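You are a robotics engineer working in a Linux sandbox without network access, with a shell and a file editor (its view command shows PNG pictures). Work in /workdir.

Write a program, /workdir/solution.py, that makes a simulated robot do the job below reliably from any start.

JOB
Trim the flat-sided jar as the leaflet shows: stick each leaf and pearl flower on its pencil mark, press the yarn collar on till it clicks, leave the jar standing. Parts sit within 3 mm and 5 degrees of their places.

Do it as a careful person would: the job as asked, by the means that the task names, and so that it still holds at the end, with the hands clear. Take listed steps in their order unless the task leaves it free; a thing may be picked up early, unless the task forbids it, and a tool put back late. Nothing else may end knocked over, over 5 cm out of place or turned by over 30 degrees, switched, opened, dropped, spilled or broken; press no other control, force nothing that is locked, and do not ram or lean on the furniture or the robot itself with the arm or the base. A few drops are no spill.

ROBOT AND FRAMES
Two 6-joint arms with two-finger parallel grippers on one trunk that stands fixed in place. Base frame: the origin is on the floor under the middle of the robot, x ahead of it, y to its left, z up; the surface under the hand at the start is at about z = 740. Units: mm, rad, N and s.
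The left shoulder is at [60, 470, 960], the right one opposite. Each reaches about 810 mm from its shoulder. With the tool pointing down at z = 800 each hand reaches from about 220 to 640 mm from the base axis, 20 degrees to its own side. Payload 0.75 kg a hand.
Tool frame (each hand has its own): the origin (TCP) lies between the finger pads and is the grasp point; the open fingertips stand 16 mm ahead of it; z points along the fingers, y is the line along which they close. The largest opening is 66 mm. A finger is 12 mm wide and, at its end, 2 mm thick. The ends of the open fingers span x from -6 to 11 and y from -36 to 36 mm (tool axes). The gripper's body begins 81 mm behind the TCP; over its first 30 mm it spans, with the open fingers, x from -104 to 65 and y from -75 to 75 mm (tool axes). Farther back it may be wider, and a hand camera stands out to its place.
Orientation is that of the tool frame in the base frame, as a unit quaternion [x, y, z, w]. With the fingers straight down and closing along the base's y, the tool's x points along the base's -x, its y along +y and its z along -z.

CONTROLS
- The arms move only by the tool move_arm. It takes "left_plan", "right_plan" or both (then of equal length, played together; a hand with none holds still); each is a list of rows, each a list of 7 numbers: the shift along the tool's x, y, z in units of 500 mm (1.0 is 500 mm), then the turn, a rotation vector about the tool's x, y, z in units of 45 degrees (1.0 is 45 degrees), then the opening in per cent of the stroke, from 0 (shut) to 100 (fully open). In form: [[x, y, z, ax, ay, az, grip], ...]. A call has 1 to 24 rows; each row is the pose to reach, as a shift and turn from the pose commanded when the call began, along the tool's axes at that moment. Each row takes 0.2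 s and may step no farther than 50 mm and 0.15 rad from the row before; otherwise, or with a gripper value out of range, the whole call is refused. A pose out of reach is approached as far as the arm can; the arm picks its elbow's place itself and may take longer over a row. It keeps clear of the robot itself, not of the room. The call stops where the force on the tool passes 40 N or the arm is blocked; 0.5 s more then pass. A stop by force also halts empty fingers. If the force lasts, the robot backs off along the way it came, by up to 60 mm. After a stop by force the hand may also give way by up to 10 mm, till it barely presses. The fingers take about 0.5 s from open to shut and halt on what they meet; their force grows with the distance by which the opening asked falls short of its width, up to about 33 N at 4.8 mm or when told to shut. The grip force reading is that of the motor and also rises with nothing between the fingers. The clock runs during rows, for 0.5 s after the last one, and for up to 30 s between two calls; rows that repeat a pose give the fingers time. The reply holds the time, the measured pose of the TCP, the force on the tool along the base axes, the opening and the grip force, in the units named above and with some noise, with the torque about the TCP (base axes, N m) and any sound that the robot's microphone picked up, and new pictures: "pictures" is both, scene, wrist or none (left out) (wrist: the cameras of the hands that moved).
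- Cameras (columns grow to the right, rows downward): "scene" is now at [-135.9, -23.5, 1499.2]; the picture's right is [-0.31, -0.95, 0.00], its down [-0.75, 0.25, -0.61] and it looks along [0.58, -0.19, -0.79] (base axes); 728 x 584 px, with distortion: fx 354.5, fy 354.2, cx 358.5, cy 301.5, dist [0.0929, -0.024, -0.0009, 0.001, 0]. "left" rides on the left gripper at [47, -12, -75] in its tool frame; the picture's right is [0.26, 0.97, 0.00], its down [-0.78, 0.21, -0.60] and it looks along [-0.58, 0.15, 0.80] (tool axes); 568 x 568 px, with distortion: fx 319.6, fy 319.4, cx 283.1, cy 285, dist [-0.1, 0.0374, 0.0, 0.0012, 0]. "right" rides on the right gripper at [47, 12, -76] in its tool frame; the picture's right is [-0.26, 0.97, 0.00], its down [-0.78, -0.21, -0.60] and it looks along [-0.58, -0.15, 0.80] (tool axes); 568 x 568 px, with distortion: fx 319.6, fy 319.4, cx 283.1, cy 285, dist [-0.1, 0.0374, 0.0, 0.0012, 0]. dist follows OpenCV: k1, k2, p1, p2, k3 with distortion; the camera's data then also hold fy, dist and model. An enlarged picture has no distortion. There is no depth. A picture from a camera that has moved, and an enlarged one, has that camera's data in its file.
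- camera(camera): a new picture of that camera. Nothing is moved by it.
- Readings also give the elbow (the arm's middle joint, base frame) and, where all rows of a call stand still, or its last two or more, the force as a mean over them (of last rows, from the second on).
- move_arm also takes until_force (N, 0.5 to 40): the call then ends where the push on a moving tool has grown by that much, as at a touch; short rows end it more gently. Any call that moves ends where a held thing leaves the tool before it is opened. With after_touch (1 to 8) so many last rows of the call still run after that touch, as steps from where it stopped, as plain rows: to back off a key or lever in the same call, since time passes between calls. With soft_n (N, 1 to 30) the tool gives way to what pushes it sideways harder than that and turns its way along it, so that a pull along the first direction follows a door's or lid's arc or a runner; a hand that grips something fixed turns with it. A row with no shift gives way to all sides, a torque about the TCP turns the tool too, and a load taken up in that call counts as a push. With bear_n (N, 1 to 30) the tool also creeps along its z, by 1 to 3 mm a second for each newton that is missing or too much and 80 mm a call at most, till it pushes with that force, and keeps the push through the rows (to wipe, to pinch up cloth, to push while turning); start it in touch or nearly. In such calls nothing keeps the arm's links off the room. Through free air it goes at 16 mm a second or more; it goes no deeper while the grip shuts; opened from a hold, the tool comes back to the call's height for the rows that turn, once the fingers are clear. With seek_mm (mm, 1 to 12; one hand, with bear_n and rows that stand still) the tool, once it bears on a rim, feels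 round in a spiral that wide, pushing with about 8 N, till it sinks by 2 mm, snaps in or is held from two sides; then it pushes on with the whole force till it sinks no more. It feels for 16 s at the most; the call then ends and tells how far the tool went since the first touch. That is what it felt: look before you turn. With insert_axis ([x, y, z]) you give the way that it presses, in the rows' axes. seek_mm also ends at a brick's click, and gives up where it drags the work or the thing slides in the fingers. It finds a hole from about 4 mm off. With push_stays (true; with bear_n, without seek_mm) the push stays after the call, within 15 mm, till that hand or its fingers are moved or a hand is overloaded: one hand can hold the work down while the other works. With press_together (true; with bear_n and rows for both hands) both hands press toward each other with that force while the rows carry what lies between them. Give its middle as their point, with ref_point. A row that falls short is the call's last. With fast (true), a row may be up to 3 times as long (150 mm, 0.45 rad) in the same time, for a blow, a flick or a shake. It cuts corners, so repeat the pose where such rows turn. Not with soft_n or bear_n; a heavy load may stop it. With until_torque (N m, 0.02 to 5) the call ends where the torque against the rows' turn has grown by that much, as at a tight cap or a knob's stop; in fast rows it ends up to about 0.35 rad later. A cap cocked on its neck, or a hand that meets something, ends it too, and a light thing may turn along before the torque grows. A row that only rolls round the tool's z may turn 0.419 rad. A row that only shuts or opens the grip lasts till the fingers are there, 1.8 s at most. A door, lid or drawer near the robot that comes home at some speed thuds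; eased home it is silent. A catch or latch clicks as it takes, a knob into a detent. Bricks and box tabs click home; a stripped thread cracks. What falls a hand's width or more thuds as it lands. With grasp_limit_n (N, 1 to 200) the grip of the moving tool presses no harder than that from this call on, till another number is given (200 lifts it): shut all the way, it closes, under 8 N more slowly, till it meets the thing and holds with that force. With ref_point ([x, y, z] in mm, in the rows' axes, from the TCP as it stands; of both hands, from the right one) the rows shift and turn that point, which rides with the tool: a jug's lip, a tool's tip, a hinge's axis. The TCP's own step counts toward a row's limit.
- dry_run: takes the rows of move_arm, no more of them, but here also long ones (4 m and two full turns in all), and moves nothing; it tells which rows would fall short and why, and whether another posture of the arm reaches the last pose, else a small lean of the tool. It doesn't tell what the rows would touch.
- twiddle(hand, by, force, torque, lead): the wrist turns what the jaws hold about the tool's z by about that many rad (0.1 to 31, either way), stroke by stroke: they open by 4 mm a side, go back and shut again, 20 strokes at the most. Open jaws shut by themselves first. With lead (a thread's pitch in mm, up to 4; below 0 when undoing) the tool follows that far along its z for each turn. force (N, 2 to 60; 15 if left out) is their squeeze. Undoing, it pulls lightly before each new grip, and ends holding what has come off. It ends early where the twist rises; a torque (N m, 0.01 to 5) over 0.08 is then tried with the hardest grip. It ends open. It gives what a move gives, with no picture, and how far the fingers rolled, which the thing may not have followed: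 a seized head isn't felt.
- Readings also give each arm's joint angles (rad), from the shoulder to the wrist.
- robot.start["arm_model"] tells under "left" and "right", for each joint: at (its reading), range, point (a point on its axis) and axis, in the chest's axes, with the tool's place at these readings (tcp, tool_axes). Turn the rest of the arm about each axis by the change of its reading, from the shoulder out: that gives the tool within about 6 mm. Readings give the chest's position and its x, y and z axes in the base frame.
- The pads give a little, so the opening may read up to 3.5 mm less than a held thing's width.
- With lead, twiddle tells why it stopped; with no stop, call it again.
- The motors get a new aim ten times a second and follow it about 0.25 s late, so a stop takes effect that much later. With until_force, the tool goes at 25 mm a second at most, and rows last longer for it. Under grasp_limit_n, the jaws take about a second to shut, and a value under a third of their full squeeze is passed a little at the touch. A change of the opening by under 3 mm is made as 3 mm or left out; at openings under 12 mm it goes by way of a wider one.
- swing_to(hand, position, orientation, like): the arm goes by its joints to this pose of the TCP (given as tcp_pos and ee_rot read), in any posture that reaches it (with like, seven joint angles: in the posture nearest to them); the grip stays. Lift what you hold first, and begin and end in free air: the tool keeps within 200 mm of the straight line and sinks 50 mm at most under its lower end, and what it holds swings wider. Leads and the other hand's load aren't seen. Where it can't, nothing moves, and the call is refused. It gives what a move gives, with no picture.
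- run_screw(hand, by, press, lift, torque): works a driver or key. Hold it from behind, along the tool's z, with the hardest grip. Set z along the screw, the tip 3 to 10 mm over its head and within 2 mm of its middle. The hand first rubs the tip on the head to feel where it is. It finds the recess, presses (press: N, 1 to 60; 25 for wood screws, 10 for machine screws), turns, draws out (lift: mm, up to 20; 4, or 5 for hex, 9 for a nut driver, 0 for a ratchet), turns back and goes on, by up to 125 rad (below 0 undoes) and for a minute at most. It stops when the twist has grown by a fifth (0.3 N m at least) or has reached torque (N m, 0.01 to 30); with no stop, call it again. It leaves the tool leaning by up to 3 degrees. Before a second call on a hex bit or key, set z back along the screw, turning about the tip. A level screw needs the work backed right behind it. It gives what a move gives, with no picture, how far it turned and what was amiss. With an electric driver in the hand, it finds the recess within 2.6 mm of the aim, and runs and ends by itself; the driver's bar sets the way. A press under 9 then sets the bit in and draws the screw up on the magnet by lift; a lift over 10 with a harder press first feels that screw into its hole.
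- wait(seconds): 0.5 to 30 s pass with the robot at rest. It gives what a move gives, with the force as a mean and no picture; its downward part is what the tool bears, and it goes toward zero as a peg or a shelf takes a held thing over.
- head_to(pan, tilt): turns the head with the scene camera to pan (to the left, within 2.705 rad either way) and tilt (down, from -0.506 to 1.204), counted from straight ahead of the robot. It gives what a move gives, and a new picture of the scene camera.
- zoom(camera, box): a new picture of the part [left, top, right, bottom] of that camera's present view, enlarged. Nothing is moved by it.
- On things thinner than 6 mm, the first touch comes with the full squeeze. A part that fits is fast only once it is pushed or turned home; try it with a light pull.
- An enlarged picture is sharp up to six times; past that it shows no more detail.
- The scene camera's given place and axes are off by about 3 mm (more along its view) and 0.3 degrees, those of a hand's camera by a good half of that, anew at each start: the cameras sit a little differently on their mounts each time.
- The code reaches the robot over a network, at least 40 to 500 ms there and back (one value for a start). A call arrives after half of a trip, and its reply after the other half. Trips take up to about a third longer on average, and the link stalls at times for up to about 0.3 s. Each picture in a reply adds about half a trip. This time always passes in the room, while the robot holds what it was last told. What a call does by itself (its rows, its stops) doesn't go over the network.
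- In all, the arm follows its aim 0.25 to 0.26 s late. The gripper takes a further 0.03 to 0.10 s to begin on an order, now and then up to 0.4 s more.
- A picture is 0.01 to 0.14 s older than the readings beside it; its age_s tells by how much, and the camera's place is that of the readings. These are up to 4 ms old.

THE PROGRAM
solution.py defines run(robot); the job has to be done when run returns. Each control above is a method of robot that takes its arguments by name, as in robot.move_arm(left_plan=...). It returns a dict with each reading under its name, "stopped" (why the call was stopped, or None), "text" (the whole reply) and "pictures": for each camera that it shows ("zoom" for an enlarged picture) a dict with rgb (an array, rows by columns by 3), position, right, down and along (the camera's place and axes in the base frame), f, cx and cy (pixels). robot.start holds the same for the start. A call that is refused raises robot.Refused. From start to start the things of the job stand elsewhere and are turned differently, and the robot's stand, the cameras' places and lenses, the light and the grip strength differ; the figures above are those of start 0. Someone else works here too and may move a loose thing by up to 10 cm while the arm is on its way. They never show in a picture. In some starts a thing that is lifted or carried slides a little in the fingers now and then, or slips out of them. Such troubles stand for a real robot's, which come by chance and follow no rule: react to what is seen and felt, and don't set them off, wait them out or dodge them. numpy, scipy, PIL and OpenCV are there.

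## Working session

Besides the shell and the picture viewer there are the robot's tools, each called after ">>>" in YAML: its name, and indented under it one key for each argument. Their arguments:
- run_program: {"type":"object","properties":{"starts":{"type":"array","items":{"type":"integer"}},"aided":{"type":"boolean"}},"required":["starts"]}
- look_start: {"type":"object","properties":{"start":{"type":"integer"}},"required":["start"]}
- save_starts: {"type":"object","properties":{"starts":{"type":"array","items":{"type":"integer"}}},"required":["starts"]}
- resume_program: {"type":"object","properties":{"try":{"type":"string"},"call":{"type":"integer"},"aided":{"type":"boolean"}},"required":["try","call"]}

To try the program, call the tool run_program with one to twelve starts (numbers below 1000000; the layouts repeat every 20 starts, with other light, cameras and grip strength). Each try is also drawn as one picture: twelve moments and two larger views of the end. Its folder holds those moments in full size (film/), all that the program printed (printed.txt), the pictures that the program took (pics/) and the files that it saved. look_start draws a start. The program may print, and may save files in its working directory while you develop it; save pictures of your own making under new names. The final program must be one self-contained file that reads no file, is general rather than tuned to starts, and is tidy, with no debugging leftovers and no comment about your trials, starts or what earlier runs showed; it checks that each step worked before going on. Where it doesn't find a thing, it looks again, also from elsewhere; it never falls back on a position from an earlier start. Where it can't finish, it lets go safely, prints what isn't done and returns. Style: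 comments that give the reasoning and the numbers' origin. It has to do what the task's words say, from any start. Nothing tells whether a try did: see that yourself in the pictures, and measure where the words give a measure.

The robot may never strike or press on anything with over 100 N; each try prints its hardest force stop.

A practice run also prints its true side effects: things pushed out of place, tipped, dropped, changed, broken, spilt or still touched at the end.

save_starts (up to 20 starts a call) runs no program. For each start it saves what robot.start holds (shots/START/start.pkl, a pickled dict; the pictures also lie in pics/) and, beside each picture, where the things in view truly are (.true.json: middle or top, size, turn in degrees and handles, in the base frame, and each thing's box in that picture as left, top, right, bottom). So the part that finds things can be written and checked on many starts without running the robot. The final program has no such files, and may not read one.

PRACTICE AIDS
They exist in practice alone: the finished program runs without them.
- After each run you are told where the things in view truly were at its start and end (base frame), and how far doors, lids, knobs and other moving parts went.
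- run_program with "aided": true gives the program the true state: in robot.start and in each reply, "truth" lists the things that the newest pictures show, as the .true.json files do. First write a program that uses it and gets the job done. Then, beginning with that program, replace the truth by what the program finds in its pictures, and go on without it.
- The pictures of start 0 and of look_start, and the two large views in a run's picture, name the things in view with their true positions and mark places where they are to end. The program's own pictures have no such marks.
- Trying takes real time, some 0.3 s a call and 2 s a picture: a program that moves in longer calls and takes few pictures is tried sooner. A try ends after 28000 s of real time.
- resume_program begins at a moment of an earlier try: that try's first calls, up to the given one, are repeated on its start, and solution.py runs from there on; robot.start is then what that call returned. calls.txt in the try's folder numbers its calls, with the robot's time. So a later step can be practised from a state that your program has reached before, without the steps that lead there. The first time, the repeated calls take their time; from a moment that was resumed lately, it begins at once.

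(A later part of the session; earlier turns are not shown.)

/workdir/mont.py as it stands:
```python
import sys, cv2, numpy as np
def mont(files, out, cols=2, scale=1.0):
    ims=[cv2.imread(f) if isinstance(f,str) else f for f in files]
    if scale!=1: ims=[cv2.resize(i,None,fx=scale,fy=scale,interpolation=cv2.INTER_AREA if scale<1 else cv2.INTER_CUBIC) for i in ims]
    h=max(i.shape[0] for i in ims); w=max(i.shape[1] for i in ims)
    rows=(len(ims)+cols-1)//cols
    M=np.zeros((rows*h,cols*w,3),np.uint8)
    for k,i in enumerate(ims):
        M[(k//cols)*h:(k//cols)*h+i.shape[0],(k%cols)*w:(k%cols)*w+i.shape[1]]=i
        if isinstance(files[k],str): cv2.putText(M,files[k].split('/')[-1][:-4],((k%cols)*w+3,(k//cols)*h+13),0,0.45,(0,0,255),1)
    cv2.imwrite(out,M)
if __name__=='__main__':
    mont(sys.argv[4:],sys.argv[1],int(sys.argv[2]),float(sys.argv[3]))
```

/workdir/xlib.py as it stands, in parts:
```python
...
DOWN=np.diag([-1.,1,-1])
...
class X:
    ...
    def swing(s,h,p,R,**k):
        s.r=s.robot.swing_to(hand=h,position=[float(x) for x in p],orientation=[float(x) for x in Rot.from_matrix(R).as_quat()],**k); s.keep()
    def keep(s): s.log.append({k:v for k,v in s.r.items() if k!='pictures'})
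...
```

```bash
cd /workdir; head -42 runs/003_start0/printed.txt; ls runs/003_start0 runs/003_start0/pics; python3 mont.py pics/a.png 3 1 runs/003_start0/pics/003_left.png runs/003_start0/pics/006_left.png runs/003_start0/pics/056_left.png runs/003_start0/pics/058_left.png runs/003_start0/pics/060_left.png runs/003_start0/pics/061_zoom.png
```

```text
 3.1 [390.2 131.4 897.8] [0.34 0.34 0.23] F [1.3, 0.8, 1.5] g 66.1 0.0 
 5.3 [390.8 130.3 826.5] [ 0.11  0.11 -0.23] F [0.3, -2.1, 1.0] g 66.1 0.1 
0 1 6.3 [390.8 130.4 826.1] [ 0.11  0.   -0.46] F [-0.3, 0.5, 1.3] g 66.1 0.1 
0 1 7.1 [390.7 130.4 826. ] [ 0.11  0.11 -0.46] F [0.5, -0.9, 1.3] g 66.1 0.1 
0 1 7.9 [390.7 130.3 825.8] [ 0.11  0.11 -0.46] F [-0.8, 0.4, 0.6] g 66.1 0.1 
0 1 8.7 [391.  130.6 825.8] [ 0.11  0.11 -0.46] F [-2.9, 2.5, 0.6] g 66.1 0.2 
0 1 9.6 [392. 131. 826.] [ 0.11  0.11 -0.46] F [-3.0, 2.9, 0.8] g 66.1 0.1 
0 1 10.4 [392.9 131.4 826.1] [ 0.11  0.11 -0.46] F [-3.0, 3.4, 0.7] g 66.1 0.1 
0 -1 11.2 [393.  131.4 826.1] [ 0.11  0.11 -0.46] F [-3.0, 3.7, 1.1] g 66.1 0.1 
0 -1 12.0 [393.  131.3 826.1] [ 0.11  0.11 -0.46] F [-2.9, 2.3, 1.5] g 66.1 0.0 
0 -1 12.8 [393.1 131.3 826.1] [ 0.11  0.11 -0.46] F [-0.3, -0.2, 1.0] g 66.1 0.1 
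0 -1 13.6 [392.4 132.1 825. ] [ 0.23  0.23 -0.34] F [2.5, -1.6, 1.2] g 66.1 0.1 
0 -1 14.4 [392.3 132.2 824.9] [ 0.23  0.23 -0.34] F [1.8, -1.5, 0.1] g 66.1 0.1 
0 -1 15.2 [391.2 132.6 824. ] [ 0.34  0.34 -0.34] F [2.1, -1.8, 0.5] g 66.1 0.1 
0 -1 16.0 [391.1 132.6 823.9] [ 0.34  0.34 -0.34] F [1.8, -1.5, 0.1] g 66.1 0.1 
0 -1 16.9 [389.4 133.2 822.4] [ 0.34  0.46 -0.34] F [2.2, -2.5, 0.6] g 66.1 0.0 
0 1 17.7 [389.3 133.1 822.3] [ 0.34  0.46 -0.34] F [1.6, -2.0, 0.5] g 66.1 0.2 
0 1 18.5 [389.3 133.1 822.3] [ 0.34  0.46 -0.34] F [0.3, 0.5, 0.9] g 66.1 0.2 
1 1 19.3 [389.3 133.1 822.3] [ 0.34  0.46 -0.34] F [0.8, -1.0, -0.5] g 66.1 0.1 
1 1 20.1 [388.8 133.6 821.7] [ 0.34  0.46 -0.34] F [2.8, -2.0, -0.1] g 66.1 0.0 
1 1 20.9 [388.7 133.7 821.7] [ 0.34  0.46 -0.34] F [1.8, -1.4, -0.3] g 66.1 0.0 
1 1 21.7 [388.4 134.  821.4] [ 0.46  0.46 -0.46] F [1.7, -2.7, -0.4] g 66.1 0.1 
1 1 22.5 [387.5 134.9 819.8] [ 0.57  0.57 -0.46] F [2.4, -3.2, -0.1] g 66.1 0.0 
1 1 23.3 [388.1 137.2 819.2] [ 0.69  0.57 -0.46] F [2.5, -2.9, -1.3] g 66.1 0.2 
1 -1 24.1 [388.1 137.3 819.2] [ 0.69  0.57 -0.46] F [1.6, -2.0, -0.9] g 66.1 0.2 
1 -1 24.9 [388.1 137.3 819.3] [ 0.57  0.57 -0.46] F [1.2, -1.3, -0.6] g 66.1 0.2 
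1 -1 25.8 [388.2 137.2 819.5] [ 0.57  0.57 -0.46] F [-1.1, 1.1, -1.3] g 66.1 0.1 
1 -1 26.6 [389.  136.4 820.2] [ 0.57  0.46 -0.46] F [-2.0, 1.5, -0.2] g 66.1 0.1 
1 -1 27.4 [388.1 134.9 820.9] [ 0.57  0.46 -0.46] F [-1.7, 0.8, 0.2] g 66.1 0.0 
1 -1 28.2 [388.6 134.4 821.4] [ 0.46  0.34 -0.34] F [-1.7, 1.2, -0.8] g 66.1 0.1 
1 -1 29.0 [388.4 133.2 822.2] [ 0.46  0.34 -0.34] F [-2.5, 1.8, 0.2] g 66.1 0.1 
1 -1 29.8 [389.3 131.9 823.5] [ 0.34  0.23 -0.34] F [-2.3, 3.3, 0.0] g 66.1 0.0 
1 1 30.6 [389.4 131.2 824. ] [ 0.23  0.23 -0.34] F [-1.6, 2.0, 0.6] g 66.1 0.1 
1 1 31.5 [389.4 131.2 823.9] [ 0.23  0.23 -0.34] F [0.3, -0.1, 0.1] g 66.1 0.1 
2 1 32.3 [389.4 131.2 823.9] [ 0.23  0.23 -0.34] F [1.7, -0.1, 0.1] g 66.1 0.0 
2 1 33.1 [389.3 131.3 823.8] [ 0.23  0.23 -0.34] F [1.3, -1.3, -0.3] g 66.1 0.1 
2 1 33.9 [388.9 131.7 823.9] [ 0.34  0.34 -0.34] F [2.2, -2.1, -0.7] g 66.1 0.0 
2 1 34.7 [388.5 131.8 824.1] [ 0.34  0.34 -0.34] F [0.8, -1.4, -1.0] g 66.1 0.1 
2 1 35.5 [388.3 132.  824.2] [ 0.46  0.46 -0.34] F [0.6, -1.1, -0.7] g 66.1 0.1 
2 1 36.3 [388.  132.3 824.2] [ 0.57  0.46 -0.46] F [1.1, -1.3, -2.1] g 66.1 0.1 
2 -1 37.1 [388.  132.3 824.3] [ 0.57  0.46 -0.46] F [1.8, -1.3, -1.6] g 66.1 0.1 
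2 -1 38.0 [388.  132.3 824.4] [ 0.57  0.46 -0.46] F [1.4, -1.8, -1.3] g 66.1 0.0 
runs/003_start0:
calls.txt
film
film.png
log.pkl
pics
printed.txt
solution.py

runs/003_start0/pics:
000_left.json
000_left.png
000_right.json
000_right.png
000_scene.json
000_scene.png
003_left.json
003_left.png
007_left.json
007_left.png
064_left.json
064_left.png
065_left.json
065_left.png
066_left.json
066_left.png
068_left.json
068_left.png
069_left.json
069_left.png
070_zoom.json
070_zoom.png
071_scene.json
071_scene.png
072_zoom.json
072_zoom.png[ WARN:0@0.028] global loadsave.cpp:275 findDecoder imread_('runs/003_start0/pics/006_left.png'): can't open/read file: check file path/integrity
[ WARN:0@0.028] global loadsave.cpp:275 findDecoder imread_('runs/003_start0/pics/056_left.png'): can't open/read file: check file path/integrity
[ WARN:0@0.028] global loadsave.cpp:275 findDecoder imread_('runs/003_start0/pics/058_left.png'): can't open/read file: check file path/integrity
[ WARN:0@0.028] global loadsave.cpp:275 findDecoder imread_('runs/003_start0/pics/060_left.png'): can't open/read file: check file path/integrity
[ WARN:0@0.028] global loadsave.cpp:275 findDecoder imread_('runs/003_start0/pics/061_zoom.png'): can't open/read file: check file path/integrity
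Traceback (most recent call last):
  File "/workdir/mont.py", line 13, in <module>
    mont(sys.argv[4:],sys.argv[1],int(sys.argv[2]),float(sys.argv[3]))
    ~~~~^^^^^^^^^^^^^^^^^^^^^^^^^^^^^^^^^^^^^^^^^^^^^^^^^^^^^^^^^^^^^^
  File "/workdir/mont.py", line 5, in mont
    h=max(i.shape[0] for i in ims); w=max(i.shape[1] for i in ims)
  File "/workdir/mont.py", line 5, in <genexpr>
    h=max(i.shape[0] for i in ims); w=max(i.shape[1] for i in ims)
          ^^^^^^^
AttributeError: 'NoneType' object has no attribute 'shape'
```

View /workdir/pics/a.png

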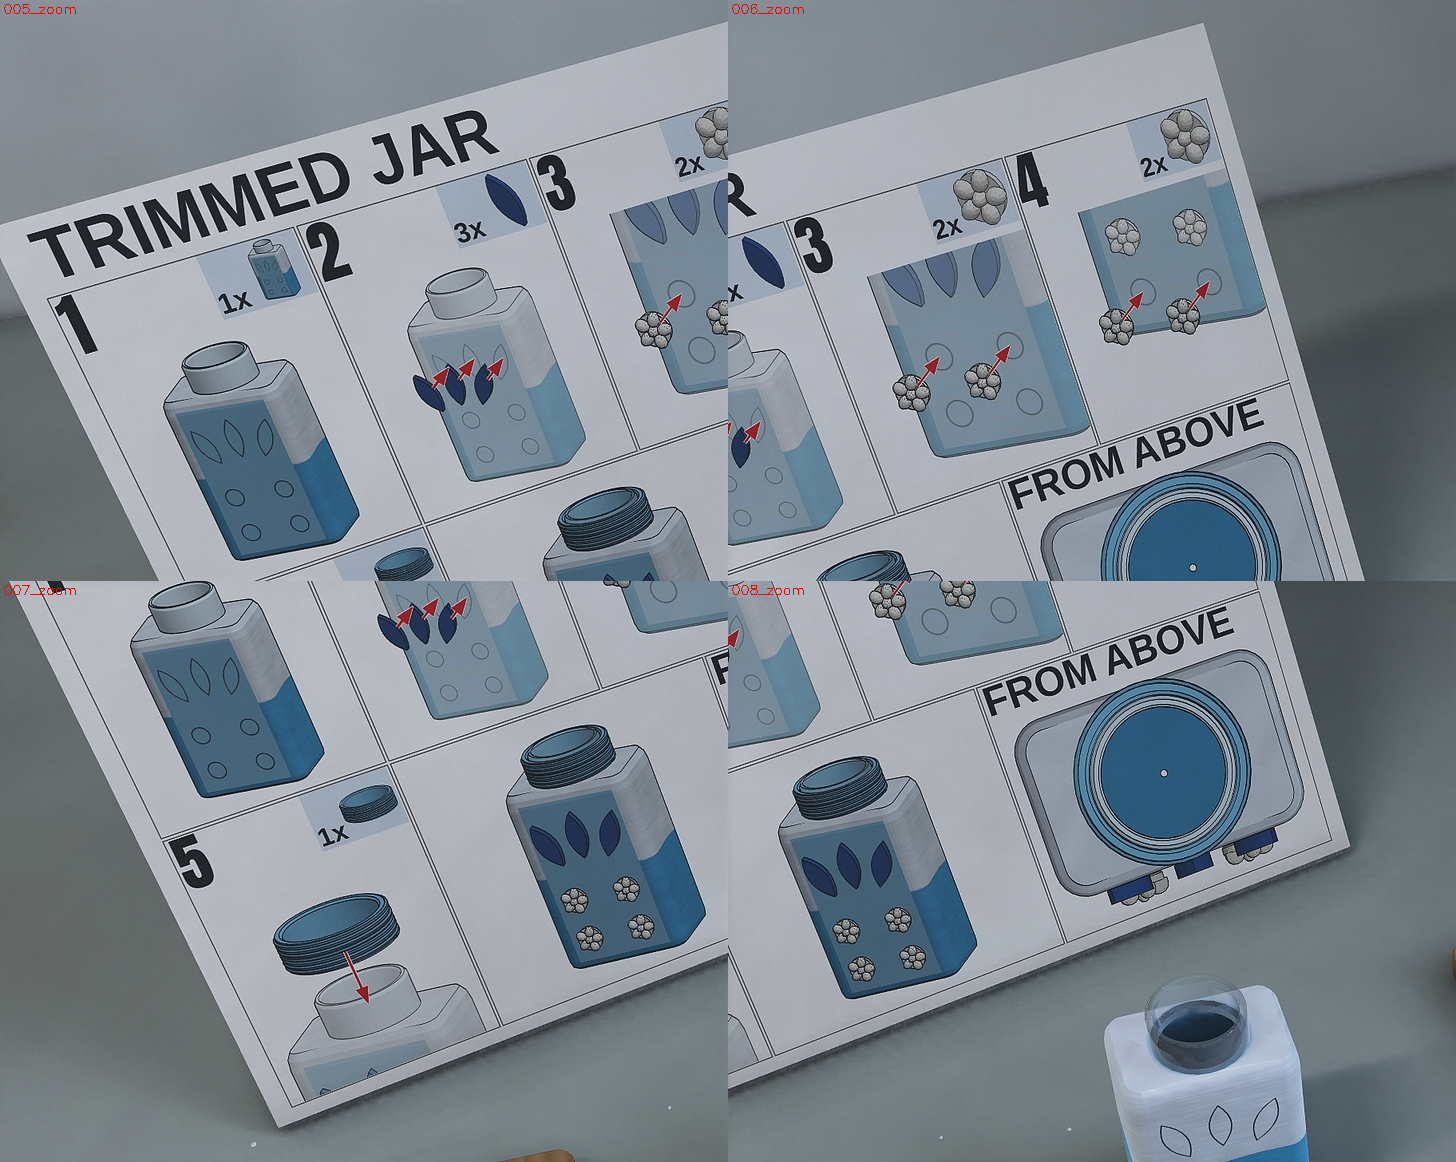

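View /workdir/runs/003_start0/pics/063_zoom.png

```text
The path /workdir/runs/003_start0/pics/063_zoom.png does not exist. Please provide a valid path.
```

```bash
cd /workdir; P=runs/003_start0/pics; python3 mont.py pics/a.png 3 0.85 $P/003_left.png $P/007_left.png $P/066_left.png $P/069_left.png $P/070_zoom.png $P/072_zoom.png
```

```text
(no output)
```

View /workdir/pics/a.png

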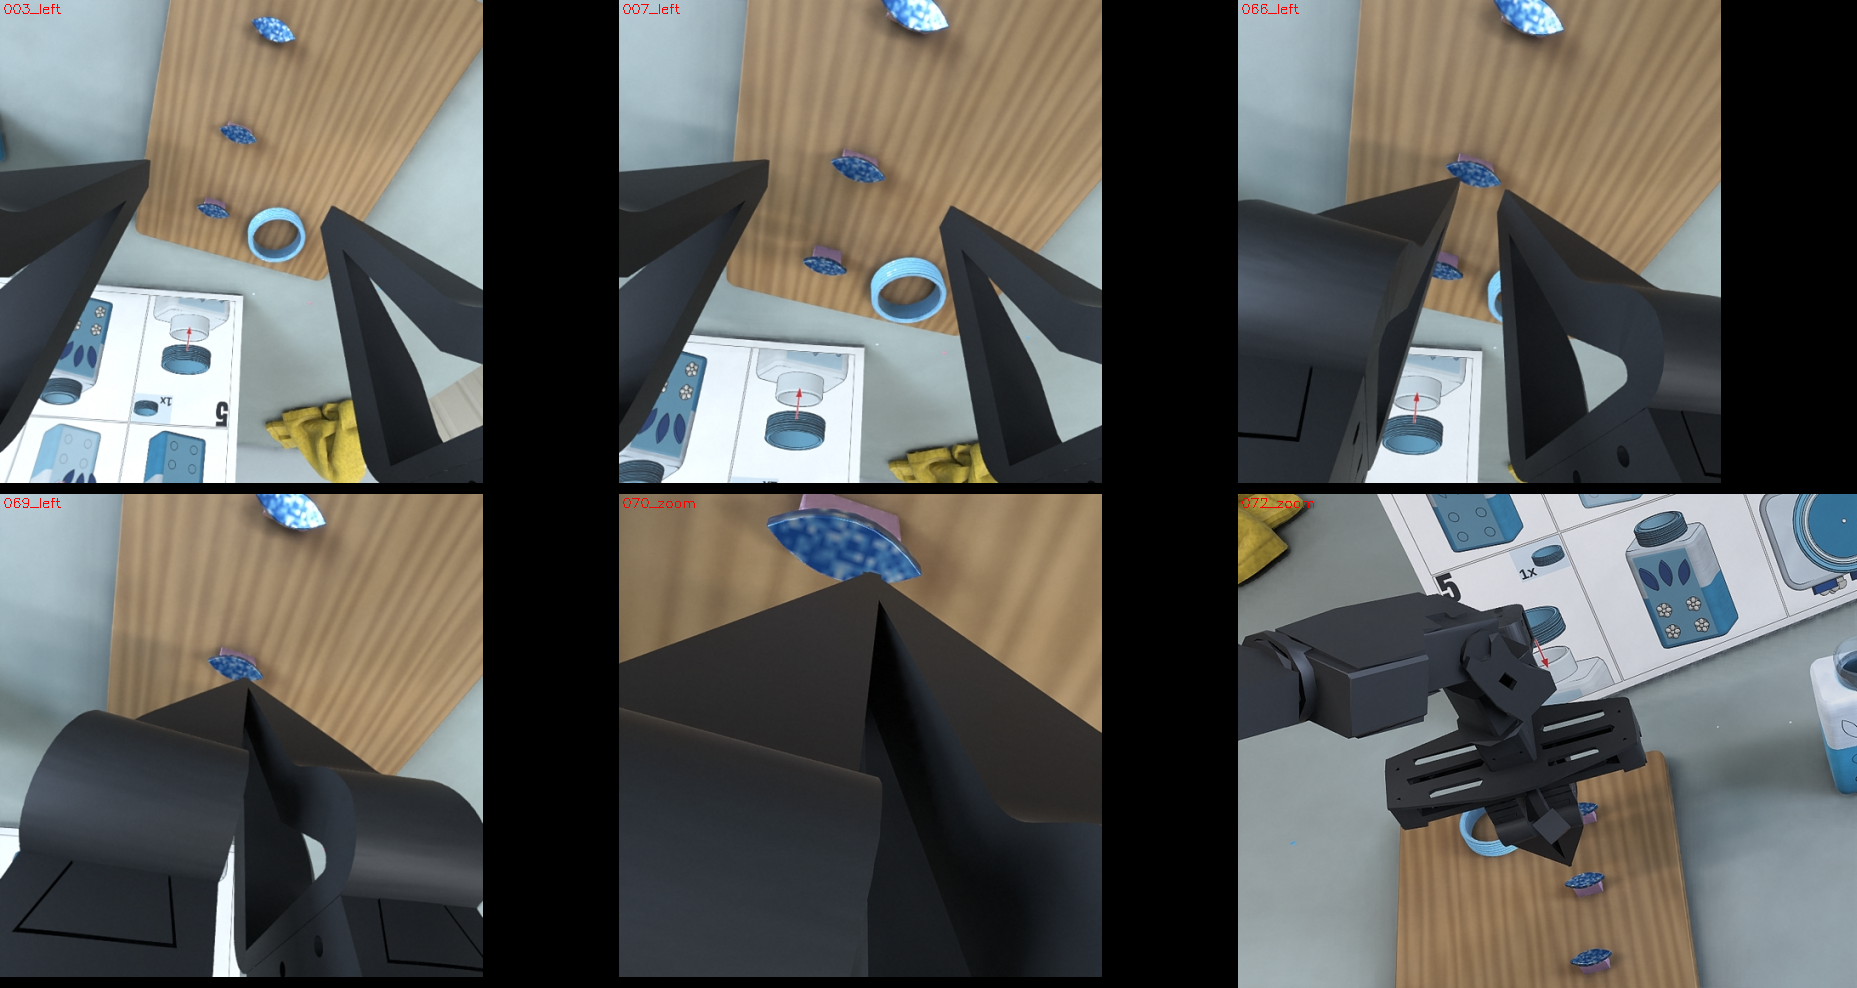

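```bash
cd /workdir; cat > kin0.py <<'EOF'
import numpy as np, pickle
from scipy.spatial.transform import Rotation as Rot
IDX=[0,1,3,4,5,6]
class Kin:
    def __init__(s,start,h):
        m=start['arm_model'][h]
        s.at=np.array(m['at'])[IDX]; s.ax=np.array(m['axis'])[IDX]; s.ax/=np.linalg.norm(s.ax,axis=1)[:,None]
        s.pt=np.array(m['point'])[IDX]+[0,0,960]; s.tcp=np.array(m['tcp'])+[0,0,960]; s.R=Rot.from_matrix(np.array(m['tool_axes']).T).as_matrix()
        s.rng=np.array(m['range'])[IDX]
    def fk(s,q):
        R=np.eye(3); t=np.zeros(3); A=[];P=[]
        for a,p,d in zip(s.ax,s.pt,q-s.at):
            A.append(R@a); P.append(R@p+t)
            Q=Rot.from_rotvec(a*d).as_matrix()
            t=R@(p-Q@p)+t; R=R@Q
        p=R@s.tcp+t; A=np.array(A); P=np.array(P)
        J=np.vstack([np.cross(A,p-P).T,A.T])
        return p,R@s.R,J
    def ik(s,p,R,q):
        q=q.copy()
        for i in range(50):
            p0,R0,J=s.fk(q); e=np.r_[p-p0,Rot.from_matrix(R@R0.T).as_rotvec()]
            d=np.linalg.solve(J,e); q+=d*min(1,0.3/max(abs(d).max(),1e-9))
            if abs(d).max()<1e-7: break
        return q
EOF
python3 - <<'EOF'
from kin0 import *
np.set_printoptions(precision=1,suppress=True,linewidth=200)
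st=pickle.load(open('shots/0/start.pkl','rb')); L=pickle.load(open('runs/003_start0/log.pkl','rb'))
K=Kin(st,'left'); DOWN=np.diag([-1.,1,-1])
def pose(r): return np.array(r['left_tcp_pos']),Rot.from_quat(r['left_ee_rot']).as_matrix()
cp=np.array([391,130,900.]); cR=DOWN
steps=[None,None]
for ax in range(3):
    for sg,n in((1,6),(-1,8),(1,2)):
        for i in range(n):
            d=np.zeros(3); d[ax]=sg; steps.append(d)
for i,r in enumerate(L[1:]):
    if i>0 and i-1<len(steps):
        p,R=pose(L[i]); d=steps[i-1]
        if d is None: d=np.array([391,130,830])-p; w=Rot.from_matrix(DOWN@R.T).as_rotvec()
        else: w=np.zeros(3)
        cp=cp+cR@R.T@d; cR=cR@Rot.from_rotvec(R.T@w).as_matrix()
    q=np.array(r['left_joint angles'])[IDX]; p,R=pose(r)
    qc=K.ik(cp,cR,q); qm=K.ik(p,R,q)
    if i==0: qref=qm
    print(i,cp,'fkerr',K.fk(q)[0]-p,'q',(q-qref)*1000,'qm',(qm-qref)*1000,'c-m',(qc-qm)*1000)
EOF
```

```text
0 [391. 130. 900.] fkerr [0.1 0.1 0. ] q [ 0.1 -1.   1.6 -0.8 -2.2 -1.7] qm [0. 0. 0. 0. 0. 0.] c-m [ 0.9 -3.  -2.8 -0.1 -2.7 -3.1]
1 [392.2 128.2 832.2] fkerr [-0.   0.2 -0.2] q [   1.1  102.    69.6   -0.8 -173.2   -1.7] qm [   1.7  102.3   68.3   -1.6 -172.     0.4] c-m [  0.1  -8.4   8.4   1.4 -15.5  -6.6]
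2 [391.7 128.9 831.8] fkerr [ 0.1 -0.1  0.1] q [   1.1  102.    83.6   -0.8 -193.2   -6.7] qm [   0.8  102.8   82.4   -0.  -190.8   -7.4] c-m [  0.2 -14.8   6.7   1.4 -10.3  -2.5]
3 [392.7 128.9 831.8] fkerr [-0.3  0.1 -0.1] q [   1.1  102.    85.6   -0.8 -194.2   -9.7] qm [   1.2  102.5   84.5   -1.7 -194.1  -10.1] c-m [ -1.8 -12.5   0.8   3.1  -5.4  -1.4]
4 [393.7 128.9 831.8] fkerr [-0.2  0.1  0. ] q [   1.1  102.    85.6   -0.8 -194.2   -9.7] qm [   0.8  103.3   83.5   -0.1 -192.4  -11.3] c-m [ -2.8 -11.2  -1.9   1.5  -5.3  -1.6]
5 [394.7 128.9 831.8] fkerr [-0.3  0.3 -0.2] q [   1.1  103.    85.6   -0.8 -194.2  -11.7] qm [   0.9  103.8   83.2   -0.1 -192.7  -11.2] c-m [-4.5 -9.7 -5.4  1.5 -3.3 -3.3]
6 [395.7 128.9 831.8] fkerr [-0.2  0.4 -0.2] q [   0.1  103.    85.6   -0.8 -194.2  -13.7] qm [   0.   103.8   83.3   -0.1 -192.7  -12.1] c-m [-5.1 -7.7 -9.2  1.5 -1.6 -3.9]
7 [396.7 128.9 831.9] fkerr [ 0.3 -0.2  0.6] q [  -1.9  103.    81.6   -0.8 -193.2  -15.7] qm [  -2.1  104.7   80.9   -0.1 -191.2  -14.2] c-m [ -4.5  -6.5 -10.6   1.6  -1.3  -3.3]
8 [397.7 128.9 831.9] fkerr [-0.2  0.3 -0.2] q [  -3.9  105.    80.6   -0.8 -191.2  -16.7] qm [  -4.   105.5   79.    -0.1 -190.1  -16.1] c-m [ -4.1  -5.3 -12.5   1.6  -0.7  -2.9]
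9 [396.7 128.9 831.9] fkerr [-0.3  0.3 -0.2] q [  -3.9  105.    80.6   -0.8 -191.2  -16.7] qm [  -4.2  105.7   78.6   -0.1 -190.   -16.3] c-m [-2.4 -7.5 -8.3  1.6 -2.6 -1.2]
10 [395.7 128.9 831.8] fkerr [-0.3  0.4 -0.2] q [  -3.9  105.    80.6   -0.8 -191.2  -16.7] qm [  -4.   105.9   78.2   -0.1 -189.8  -16.1] c-m [-1.1 -9.8 -4.1  1.6 -4.5  0.2]
11 [394.7 128.9 831.8] fkerr [ 0.1 -0.1  0.3] q [  -3.9  105.    78.6   -0.8 -191.2  -16.7] qm [  -4.2  106.1   77.9   -0.1 -189.6  -16.3] c-m [  0.6 -12.    0.    1.5  -6.4   1.8]
12 [393.7 128.9 831.8] fkerr [-0.1  0.   0.1] q [  -3.9  105.    83.6   -0.8 -193.2  -15.7] qm [  -4.3  106.5   81.3   -0.1 -190.7  -14.4] c-m [  2.2 -14.5   0.3   1.5  -7.    1.5]
13 [392.7 128.9 831.8] fkerr [-0.  -0.1  0.2] q [  -3.9  105.    83.6   -0.8 -193.2  -15.7] qm [  -4.3  106.3   82.2   -0.1 -191.3  -14.4] c-m [  3.7 -16.3   3.2   1.5  -8.1   3. ]
14 [391.7 128.9 831.8] fkerr [-0.7 -0.  -0.2] q [  -1.9  105.    88.6   -0.8 -194.2  -13.7] qm [  -3.3  106.4   85.4   -0.  -191.9  -13.4] c-m [  4.2 -18.4   3.6   1.4  -9.3   3.5]
15 [390.7 128.9 831.8] fkerr [-0.3 -0.3 -0.1] q [  -1.9  105.    88.6   -0.8 -196.2  -13.7] qm [  -3.1  106.4   85.9   -0.  -192.3  -13.2] c-m [  5.6 -20.4   6.9   1.4 -10.6   4.9]
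16 [389.7 128.9 831.8] fkerr [ 0.2  0.3 -0.1] q [  -1.9  105.    94.6   -0.8 -198.2  -11.7] qm [  -2.   105.1   94.1    1.6 -197.8  -13. ] c-m [  6.  -21.1   2.4  -0.3  -6.8   6.2]
17 [390.7 128.9 831.8] fkerr [-0.1 -0.5 -0. ] q [   0.1  105.    94.6   -0.8 -200.2  -11.7] qm [  -1.7  105.3   94.1    1.6 -198.   -12.7] c-m [  4.2 -19.3  -1.4  -0.3  -4.8   4.3]
18 [391.7 128.9 831.8] fkerr [-0.1 -0.5 -0. ] q [   0.1  105.    94.6   -0.8 -200.2  -11.7] qm [  -1.7  105.3   94.1    1.6 -198.   -12.7] c-m [  2.7 -17.3  -5.1  -0.3  -3.1   2.8]
19 [391.7 129.9 831.8] fkerr [-0.1 -0.5 -0. ] q [   0.1  105.    94.6   -0.8 -200.2  -11.7] qm [  -1.7  105.3   94.1    1.6 -198.   -12.7] c-m [  1.2 -19.4  -1.2  -0.2  -4.9   1.3]
20 [391.7 130.9 831.8] fkerr [-0.2 -0.4 -0.2] q [   0.1  105.    97.6   -0.8 -201.2  -11.7] qm [  -1.7  104.3   98.3    1.7 -201.2  -12.7] c-m [ -0.3 -20.4  -1.6  -0.2  -3.4  -0.2]
21 [391.7 131.9 831.7] fkerr [-0.6 -0.  -0.7] q [   0.1  105.    99.6   -0.8 -201.2  -11.7] qm [  -1.7  103.9   99.1    1.7 -201.5  -12.7] c-m [ -1.8 -22.1   1.4  -0.2  -4.8  -1.7]
22 [391.7 132.9 831.7] fkerr [-0.3 -0.3 -0.4] q [   0.1  105.    99.6   -0.8 -201.2  -13.7] qm [  -1.1  104.   100.     0.  -201.2  -13.2] c-m [ -3.9 -24.2   4.2   1.5  -6.9  -2.7]
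23 [391.7 133.9 831.7] fkerr [-0.   0.8  0.4] q [  -1.9  103.   106.6   -0.8 -203.2  -15.7] qm [  -1.1  104.8  104.8    0.  -204.   -13.2] c-m [ -5.4 -27.1   3.2   1.5  -5.8  -4.2]
24 [391.7 134.9 831.7] fkerr [ 0.5 -0.   0.5] q [  -5.9  103.   108.6   -0.8 -205.2  -18.7] qm [  -4.8  103.2  110.2   -1.7 -206.3  -16.1] c-m [ -3.2 -27.5   1.6   3.2  -5.2  -2.8]
25 [391.7 133.9 831.7] fkerr [0.2 0.1 0.2] q [  -5.9  103.   109.6   -0.8 -205.2  -18.7] qm [  -5.   103.   110.5   -1.7 -206.4  -16.2] c-m [ -1.5 -25.2  -2.5   3.2  -3.3  -1.2]
26 [391.7 132.9 831.7] fkerr [0.2 0.1 0.1] q [  -5.9  103.   109.6   -0.8 -205.2  -18.7] qm [  -5.6  102.   112.    -0.  -208.3  -17.7] c-m [  0.6 -22.2  -7.7   1.5   0.2   1.8]
27 [391.7 131.9 831.8] fkerr [ 0.4 -0.   0.2] q [  -5.9  103.   108.6   -0.8 -205.2  -16.7] qm [  -5.6  102.   111.1   -0.  -207.5  -17.7] c-m [  2.1 -20.2 -10.6   1.5   1.2   3.3]
28 [391.7 130.9 831.8] fkerr [ 0.1  0.3 -0. ] q [  -5.9  103.   106.6   -0.8 -205.2  -15.7] qm [  -5.   103.2  106.1   -1.7 -205.1  -16.3] c-m [  3.  -19.4  -9.5   3.1   0.6   3.4]
29 [391.7 129.9 831.8] fkerr [0.1 0.  0.3] q [  -1.9  103.   102.6   -0.8 -201.2  -13.7] qm [  -1.4  103.3  103.4   -1.6 -202.3  -12.7] c-m [  0.8 -17.3 -10.5   3.   -0.5   1.3]
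30 [391.7 128.9 831.8] fkerr [-0.1  0.3  0.1] q [  -1.9  103.   101.6   -0.8 -201.2  -13.7] qm [  -1.4  102.8  102.3   -1.6 -203.6  -10.7] c-m [  2.3 -14.8 -13.2   3.    2.6   0.8]
31 [391.7 127.9 831.8] fkerr [ 0.4 -0.2  0.3] q [   0.1  103.    97.6   -0.8 -201.2  -11.7] qm [   0.7  103.5   97.9   -1.6 -199.9   -8.6] c-m [  1.7 -13.4 -12.7   3.    0.6   0.2]
32 [391.7 126.9 831.9] fkerr [-0.  -0.1  0.3] q [   1.1  103.    92.6   -0.8 -198.2   -9.7] qm [   1.2  104.1   91.7   -1.6 -197.2   -8.1] c-m [  2.6 -11.9 -10.3   3.   -0.4   1.1]
33 [391.7 127.9 831.8] fkerr [0.3 0.1 0.3] q [   1.1  103.    90.6   -0.8 -198.2   -9.7] qm [   1.5  104.    89.8   -0.  -196.7   -8.6] c-m [  0.9 -14.   -4.6   1.4  -2.6   0.2]
34 [391.7 128.9 831.8] fkerr [0.3 0.1 0.4] q [   1.1  103.    90.6   -0.8 -198.2   -9.7] qm [   1.5  104.2   89.9   -0.  -196.9   -8.6] c-m [ -0.6 -16.2  -0.9   1.4  -4.1  -1.3]
35 [391.7 128.9 832.8] fkerr [0.3 0.1 0.4] q [   1.1  103.    90.6   -0.8 -198.2   -9.7] qm [   1.5  104.2   89.9   -0.  -196.9   -8.6] c-m [ -0.6 -18.   -1.6   1.4  -1.7  -1.3]
36 [391.7 128.9 833.8] fkerr [0.4 0.  0.5] q [   1.1  103.    90.6   -0.8 -198.2   -9.7] qm [   1.5  104.    90.7   -0.  -197.5   -8.6] c-m [ -0.6 -19.5  -3.1   1.4   1.3  -1.3]
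37 [391.7 128.9 834.8] fkerr [0.3 0.2 0.4] q [   1.1  103.    90.6   -0.8 -194.2   -9.7] qm [   1.5  103.8   90.6    0.  -194.4   -8.6] c-m [ -0.6 -21.   -3.8   1.3   0.7  -1.3]
38 [391.7 129.  835.8] fkerr [0.5 0.2 0.2] q [   1.1  103.    90.6   -0.8 -193.2   -9.7] qm [   2.   102.4   92.4    0.  -194.8   -8.1] c-m [ -1.1 -21.4  -6.2   1.3   3.5  -1.7]
39 [391.6 129.  836.8] fkerr [0.5 0.3 0.1] q [   1.1  103.    90.6   -0.8 -191.2   -9.7] qm [   2.   103.1   90.8    0.1 -191.1   -8.2] c-m [ -1.1 -23.7  -5.3   1.3   2.2  -1.7]
40 [391.6 129.  837.8] fkerr [0.5 0.3 0.1] q [   1.1  103.    90.6   -0.8 -189.2   -9.7] qm [   2.6  102.7   91.5   -1.6 -190.    -8.7] c-m [ -1.7 -25.   -6.8   2.9   3.5  -1.1]
41 [391.6 129.  836.8] fkerr [ 0.1  0.7 -0.1] q [   1.1  102.    92.6   -0.8 -189.2   -9.7] qm [   2.6  102.5   91.5   -1.6 -189.7   -8.7] c-m [ -1.7 -23.2  -6.    2.9   0.9  -1.1]
42 [391.7 128.9 835.8] fkerr [ 0.1  0.7 -0.2] q [   1.1  102.    92.6   -0.8 -189.2   -9.7] qm [   2.6  102.3   91.4   -1.6 -189.5   -8.7] c-m [ -1.7 -21.3  -5.2   2.9  -1.8  -1.1]
43 [391.7 128.9 834.8] fkerr [ 0.1  0.7 -0.2] q [   1.1  102.    92.6   -0.8 -189.2   -9.7] qm [   2.   101.5   92.9    0.1 -191.6  -10.1] c-m [ -1.1 -18.7  -6.1   1.3  -2.1   0.3]
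44 [391.7 128.9 833.8] fkerr [ 0.1  0.7 -0.2] q [   1.1  102.    92.6   -0.8 -189.2   -9.7] qm [   2.   101.5   92.9    0.1 -191.6  -10.1] c-m [ -1.1 -17.   -5.4   1.3  -4.5   0.3]
45 [391.7 128.9 832.8] fkerr [ 0.1  0.7 -0.2] q [   1.1  102.    92.6   -0.8 -191.2   -9.7] qm [   2.6  101.9   92.1   -1.6 -192.6   -6.7] c-m [ -1.7 -15.6  -3.9   3.   -5.9  -3.2]
46 [391.7 128.9 831.8] fkerr [ 0.3  0.5 -0.2] q [   1.1  102.    92.6   -0.8 -196.2   -9.7] qm [   2.   103.1   89.9    0.  -193.   -10.2] c-m [ -1.1 -15.1  -1.    1.4  -7.9   0.3]
47 [391.7 128.8 830.8] fkerr [ 0.2  0.6 -0.2] q [   1.1  102.    92.6   -0.8 -196.2   -9.7] qm [   2.6  102.7   90.6   -1.6 -194.8   -8.7] c-m [ -1.6 -13.   -1.1   3.   -8.6  -1.2]
48 [391.8 128.8 829.8] fkerr [ 0.2  0.3 -0.1] q [   1.1  102.    92.6   -0.8 -203.2   -9.7] qm [   1.7  102.1   92.2   -0.1 -202.8   -8.4] c-m [ -0.7 -10.5  -2.    1.5  -3.   -1.5]
49 [391.8 128.8 830.8] fkerr [0.2 0.2 0.1] q [   1.1  102.    92.6   -0.8 -203.2   -9.7] qm [   1.5  102.2   92.7   -0.1 -203.4   -8.6] c-m [ -0.6 -12.4  -3.2   1.5   0.1  -1.3]
50 [391.7 128.9 831.8] fkerr [0.4 0.1 0.1] q [   1.1  102.    92.6   -0.8 -201.2   -9.7] qm [   1.5  102.2   92.7   -0.  -200.6   -8.6] c-m [ -0.6 -14.1  -3.9   1.4  -0.3  -1.3]
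51 [391.7 128.9 831.8] fkerr [0.3 0.1 0.2] q [   1.1  102.    92.6   -0.8 -200.2   -9.7] qm [   1.5  103.6   90.6   -0.  -197.    -8.6] c-m [ -0.6 -15.5  -1.8   1.4  -3.9  -1.3]
52 [391.7 128.9 831.8] fkerr [0.3 0.1 0.2] q [   1.1  102.    92.6   -0.8 -200.2   -9.7] qm [   1.5  103.6   90.6   -0.  -197.    -8.6] c-m [ -0.6 -15.5  -1.8   1.4  -3.9  -1.3]
53 [391.7 128.9 831.8] fkerr [-0.1  0.6 -0.2] q [   1.1  102.    94.6   -0.8 -200.2   -9.7] qm [   1.7  103.6   91.    -0.  -197.4   -8.4] c-m [ -0.7 -15.5  -2.2   1.4  -3.5  -1.5]
54 [391.7 128.9 831.8] fkerr [-0.1  0.6 -0.2] q [   1.1  102.    94.6   -0.8 -200.2   -9.7] qm [   1.7  103.6   91.    -0.  -197.4   -8.4] c-m [ -0.7 -15.5  -2.2   1.4  -3.5  -1.5]
55 [391.7 128.9 831.8] fkerr [-0.1  0.6 -0.2] q [   1.1  102.    94.6   -0.8 -200.2   -9.7] qm [   1.7  103.6   91.    -0.  -197.4   -8.4] c-m [ -0.7 -15.5  -2.2   1.4  -3.5  -1.5]
```

```bash
cd /workdir; cat > cam0.py <<'EOF'
import numpy as np, json, cv2
def load(path):
    c=json.load(open(path[:-4]+'.json')); c['rgb']=cv2.imread(path)[:,:,::-1].copy()
    for k in('position','right','down','along','dist'):
        if k in c: c[k]=np.array(c[k],float)
    return c
def KD(c): return np.array([[c['f'],0,c['cx']],[0,c.get('fy',c['f']),c['cy']],[0,0,1.]]), np.array(c.get('dist',np.zeros(5)),float)
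def RC(c): return np.array([c['right'],c['down'],c['along']])
def proj(c,P):
    K,D=KD(c); Q=(np.atleast_2d(P)-c['position'])@RC(c).T
    return cv2.projectPoints(Q.astype(float),np.zeros(3),np.zeros(3),K,D)[0][:,0]
def ray(c,uv):
    K,D=KD(c); n=cv2.undistortPoints(np.array(uv,float).reshape(-1,1,2),K,D)[:,0]
    return np.c_[n,np.ones(len(n))]@RC(c)
def onz(c,uv,z):
    d=ray(c,uv); return c['position']+d*((z-c['position'][2])/d[:,2])[:,None]
def topview(c,z,x0,x1,y0,y1,s):
    xs=np.arange(x1,x0,-s); ys=np.arange(y1,y0,-s)
    X,Y=np.meshgrid(xs,ys,indexing='ij'); uv=proj(c,np.c_[X.ravel(),Y.ravel(),np.full(X.size,z)]).reshape(*X.shape,2).astype(np.float32)
    return cv2.remap(c['rgb'],uv[...,0],uv[...,1],cv2.INTER_LINEAR)
EOF
python3 - <<'EOF'
from cam0 import *
from mont import mont
np.set_printoptions(precision=1,suppress=True,linewidth=200)
for n,uvs in(('003',[[273,29],[238,133],[213,210]]),('007',[[858-619,169],[825-619,266]])):
    c=load(f'runs/003_start0/pics/{n}_left.png'); print(c['position'],onz(c,np.array(uvs)/0.85,774))
ims=[]
for i in (0,5,19,6,12,1):
    c=load(f'shots/{i}/pics/000_scene.png'); t=topview(c,740,50,850,-600,600,2)[:,:,::-1].copy()
    for x in range(100,850,100): cv2.line(t,(0,(850-x)//2),(600,(850-x)//2),(0,0,255),1); cv2.putText(t,str(x),(2,(850-x)//2-2),0,0.4,(0,0,255))
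    cv2.line(t,(300,0),(300,400),(0,0,255),1)
    ims.append(t)
mont(ims,'pics/a.png',3)
EOF
```

```text
[344.3 118.3 971.7] [[328.5 134.7 774. ]
 [392.9 130.3 774. ]
 [458.7 126.1 774. ]]
[344.3 117.9 900.7] [[392.4 129.8 774. ]
 [458.4 125.6 774. ]]
```

View /workdir/pics/a.png

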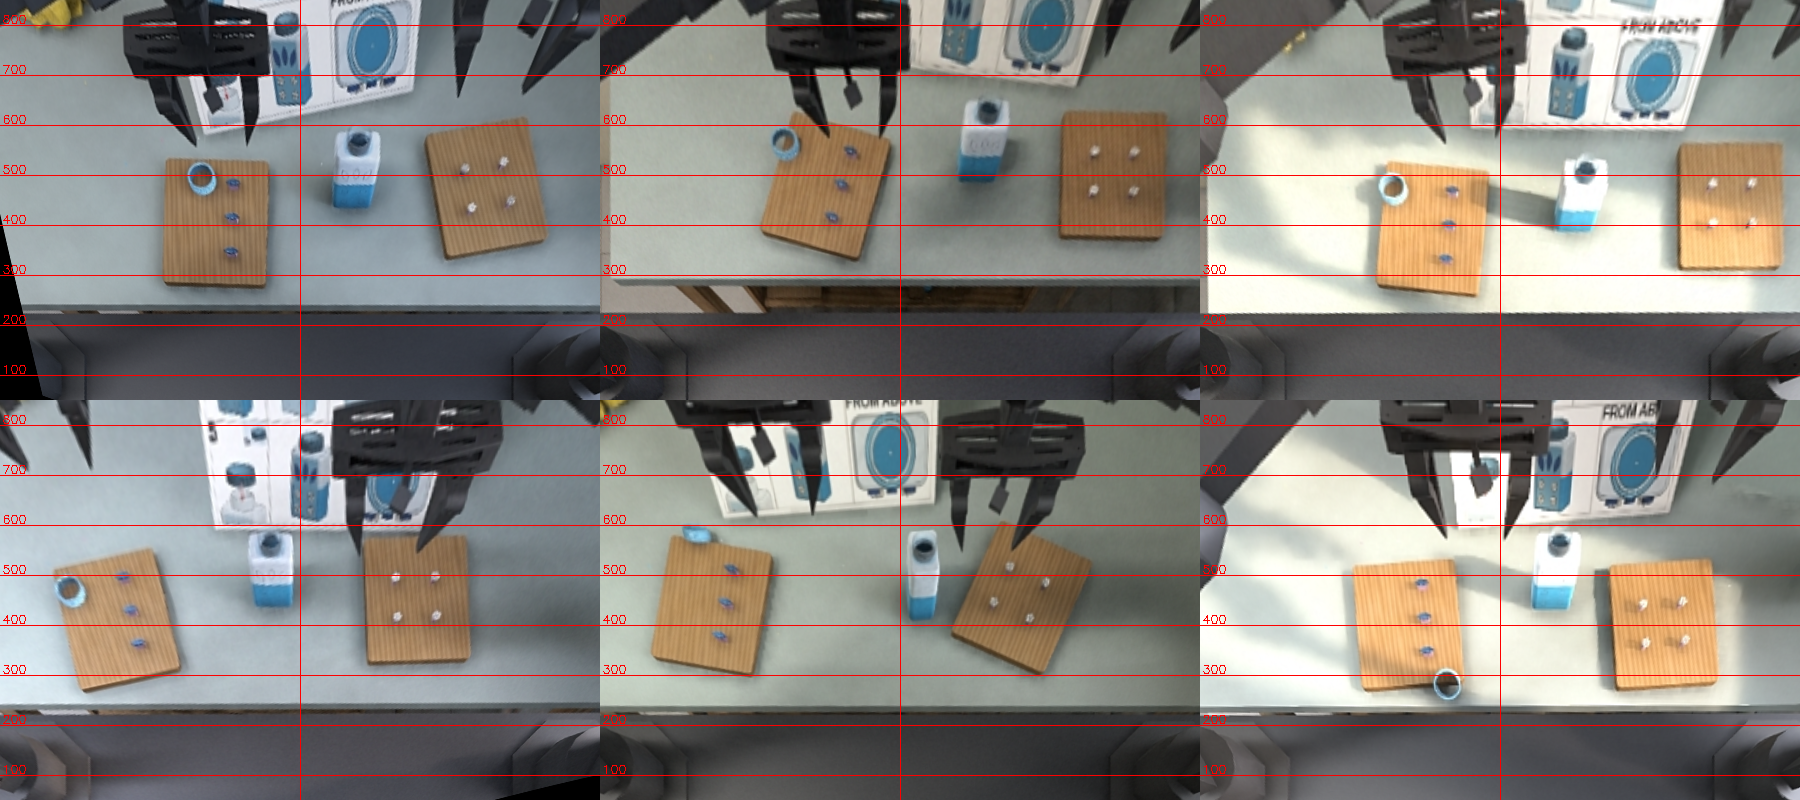

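```bash
cd /workdir
cat > xlib.py <<'EOF'
import numpy as np, pickle
from scipy.spatial.transform import Rotation as Rot
np.set_printoptions(precision=2,suppress=True,linewidth=200)
DOWN=np.diag([-1.,1,-1])
def Rz(a): return Rot.from_euler('z',a,degrees=True).as_matrix()
def Ry(a): return Rot.from_euler('y',a,degrees=True).as_matrix()
def Rx(a): return Rot.from_euler('x',a,degrees=True).as_matrix()
def rv(R): return Rot.from_matrix(R).as_rotvec()
def ex(w): return Rot.from_rotvec(w).as_matrix()
IDX=[0,1,3,4,5,6]
LOG=[]
class Arm:
    def __init__(s,robot,h,start=None):
        s.robot=robot; s.h=h
        m=(start or robot.start)['arm_model'][h]
        s.at=np.array(m['at'])[IDX]; s.ax=np.array(m['axis'])[IDX]; s.ax/=np.linalg.norm(s.ax,axis=1)[:,None]
        s.pt=np.array(m['point'])[IDX]+[0,0,960]; s.tcp=np.array(m['tcp'])+[0,0,960]; s.R0=Rot.from_matrix(np.array(m['tool_axes']).T).as_matrix()
        s.rng=np.array(m['range'])[IDX]
        s.edge=np.array([[-4.5,-24,-11,-3,-6,-3.5],[4.5,-6,3,3,2,3.5]])*1e-3
        s.read(robot.start); s.c=s.q.copy(); s.grip=s.r[h+'_grip_width']/.655
        s.grip=min(100,s.grip)
    def fk(s,q):
        R=np.eye(3); t=np.zeros(3); A=[];P=[]
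        for a,p,d in zip(s.ax,s.pt,q-s.at):
            A.append(R@a); P.append(R@p+t)
            Q=ex(a*d); t=R@(p-Q@p)+t; R=R@Q
        p=R@s.tcp+t; A=np.array(A); P=np.array(P)
        return p,R@s.R0,np.vstack([np.cross(A,p-P).T,A.T])
    def ik(s,p,R,q):
        q=q.copy(); W=np.r_[1,1,1,300,300,300]
        for i in range(100):
            p0,R0,J=s.fk(q); e=np.r_[p-p0,rv(R@R0.T)]*W; J=J*W[:,None]
            if abs(e).max()<1e-3: return q
            d=np.linalg.solve(J.T@J+np.eye(6)*1,J.T@e); q+=d*min(1,0.3/max(abs(d).max(),1e-9))
        raise ValueError(f'no ik {p}')
    def read(s,r):
        s.r=r; h=s.h
        s.p=np.array(r[h+'_tcp_pos']); R=Rot.from_quat(r[h+'_ee_rot']).as_matrix()
        q=np.array(r[h+'_joint angles'])[IDX]
        p0,R0,J=s.fk(q); W=np.r_[10,10,10,1500,1500,1500]
        s.q=q+np.linalg.lstsq(np.vstack([J*W[:,None],np.eye(6)*1000]),np.r_[np.r_[s.p-p0,rv(R@R0.T)]*W,np.zeros(6)],rcond=None)[0]
        s.R=s.fk(s.q)[1]
        if hasattr(s,'c'): LOG.append(dict(h=h,c=s.c.copy(),q=s.q.copy(),**{k:v for k,v in r.items() if k!='pictures'}))
    def swing(s,p,R,like=None):
        q=s.ik(np.array(p,float),R,s.q if like is None else np.array(like,float))
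        r=s.robot.swing_to(hand=s.h,position=[float(x) for x in p],orientation=[float(x) for x in Rot.from_matrix(R).as_quat()],like=[float(x) for x in np.insert(q,2,0)])
        s.c=q; s.read(r)
    def send(s,cs,**k):
        while len(cs):
            part,cs=cs[:24],cs[24:]
            p0,R0,_=s.fk(s.c); rows=[]
            for c in part:
                p,R,_=s.fk(c); rows.append([float(x) for x in (*(R0.T@(p-p0)/500),*(rv(R0.T@R)/(np.pi/4)),s.grip)])
            r=s.robot.move_arm(**{s.h+'_plan':rows},**(k if not len(cs) else {}))
            s.c=part[-1].copy(); s.read(r)
            if r['stopped']: print('STOP',r['stopped']); break
        return r
    def path(s,poses,learn=False,**k):
        qs=[s.q]
        for p,R in poses: qs.append(s.ik(p,R,qs[-1]))
        off=s.c-s.q; cs=[]; q0=s.q
        for a,b in zip(qs[:-1],qs[1:]):
            d=b-a
            if len(qs)<5: d=qs[-1]-q0
            off=np.where(d>4e-4,s.edge[1],np.where(d<-4e-4,s.edge[0],off))
            cs.append(b+off)
        r=s.send(cs,**k)
        if learn:
            got=s.c-s.q
            for i in range(6):
                if abs(d[i])>4e-4:
                    j=int(d[i]>0); sg=2*j-1
                    if (s.q[i]-q0[i])*sg>1.2e-3 or (got[i]-s.edge[j,i])*sg>0: s.edge[j,i]=got[i]
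        return r
    def line(s,p,R=None,step=25,turn=0.1,learn=False,**k):
        p=np.array(p,float); R=s.R if R is None else R; w=rv(R@s.R.T)
        n=int(max(1,np.ceil(np.linalg.norm(p-s.p)/step),np.ceil(np.linalg.norm(w)/turn)))
        return s.path([(s.p+(p-s.p)*f,ex(w*f)@s.R) for f in np.arange(1,n+1)/n],learn,**k)
    def settle(s,p,R,tol=0.5,n=4):
        for i in range(n):
            if np.linalg.norm(s.p-p)<tol and np.linalg.norm(rv(R@s.R.T))<0.008: break
            s.line(p,R,step=4,turn=0.03,learn=True)
    def jaws(s,w,n=2,**k):
        s.grip=float(np.clip(w/.655,0,100)); return s.send([s.c]*n,**k)
    def show(s,t=''):
        r=s.r;h=s.h
        print(t,r['clock'],s.p,Rot.from_matrix(s.R@DOWN.T).as_rotvec(degrees=True),'F',r[h+'_ft_force'],'g',r[h+'_grip_width'],r[h+'_grip_force'],'c-q',np.round((s.c-s.q)*1000,1),r['stopped'] or '')
def save(): pickle.dump(LOG,open('log.pkl','wb'))
EOF
cat > e2.py <<'EOF'
def run(robot):
    rng=np.random.default_rng(0)
    for h,ps in(('left',[[391,130,860],[340,10,850]]),('right',[[340,-10,850],[460,-360,860]])):
        a=Arm(robot,h); o=Arm(robot,'left' if h=='right' else 'right')
        if h=='left': o.swing([300,-500,1000],DOWN)
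        else: o.swing([300,400,1000],DOWN); a.read(o.r)
        for P in ps:
            a.swing(P,DOWN); a.show('swing')
            for i in range(12):
                p=P+rng.uniform(-1,1,3)*(3 if i%2 else 10)
                s=''
                for it in range(4):
                    a.line(p,DOWN,step=4,learn=True); s+=f' {a.p-p}'
                print(s,np.round(a.edge*1000).astype(int).tolist())
    save()
EOF
cat xlib.py e2.py > solution.py
```

```text
(no output)
```

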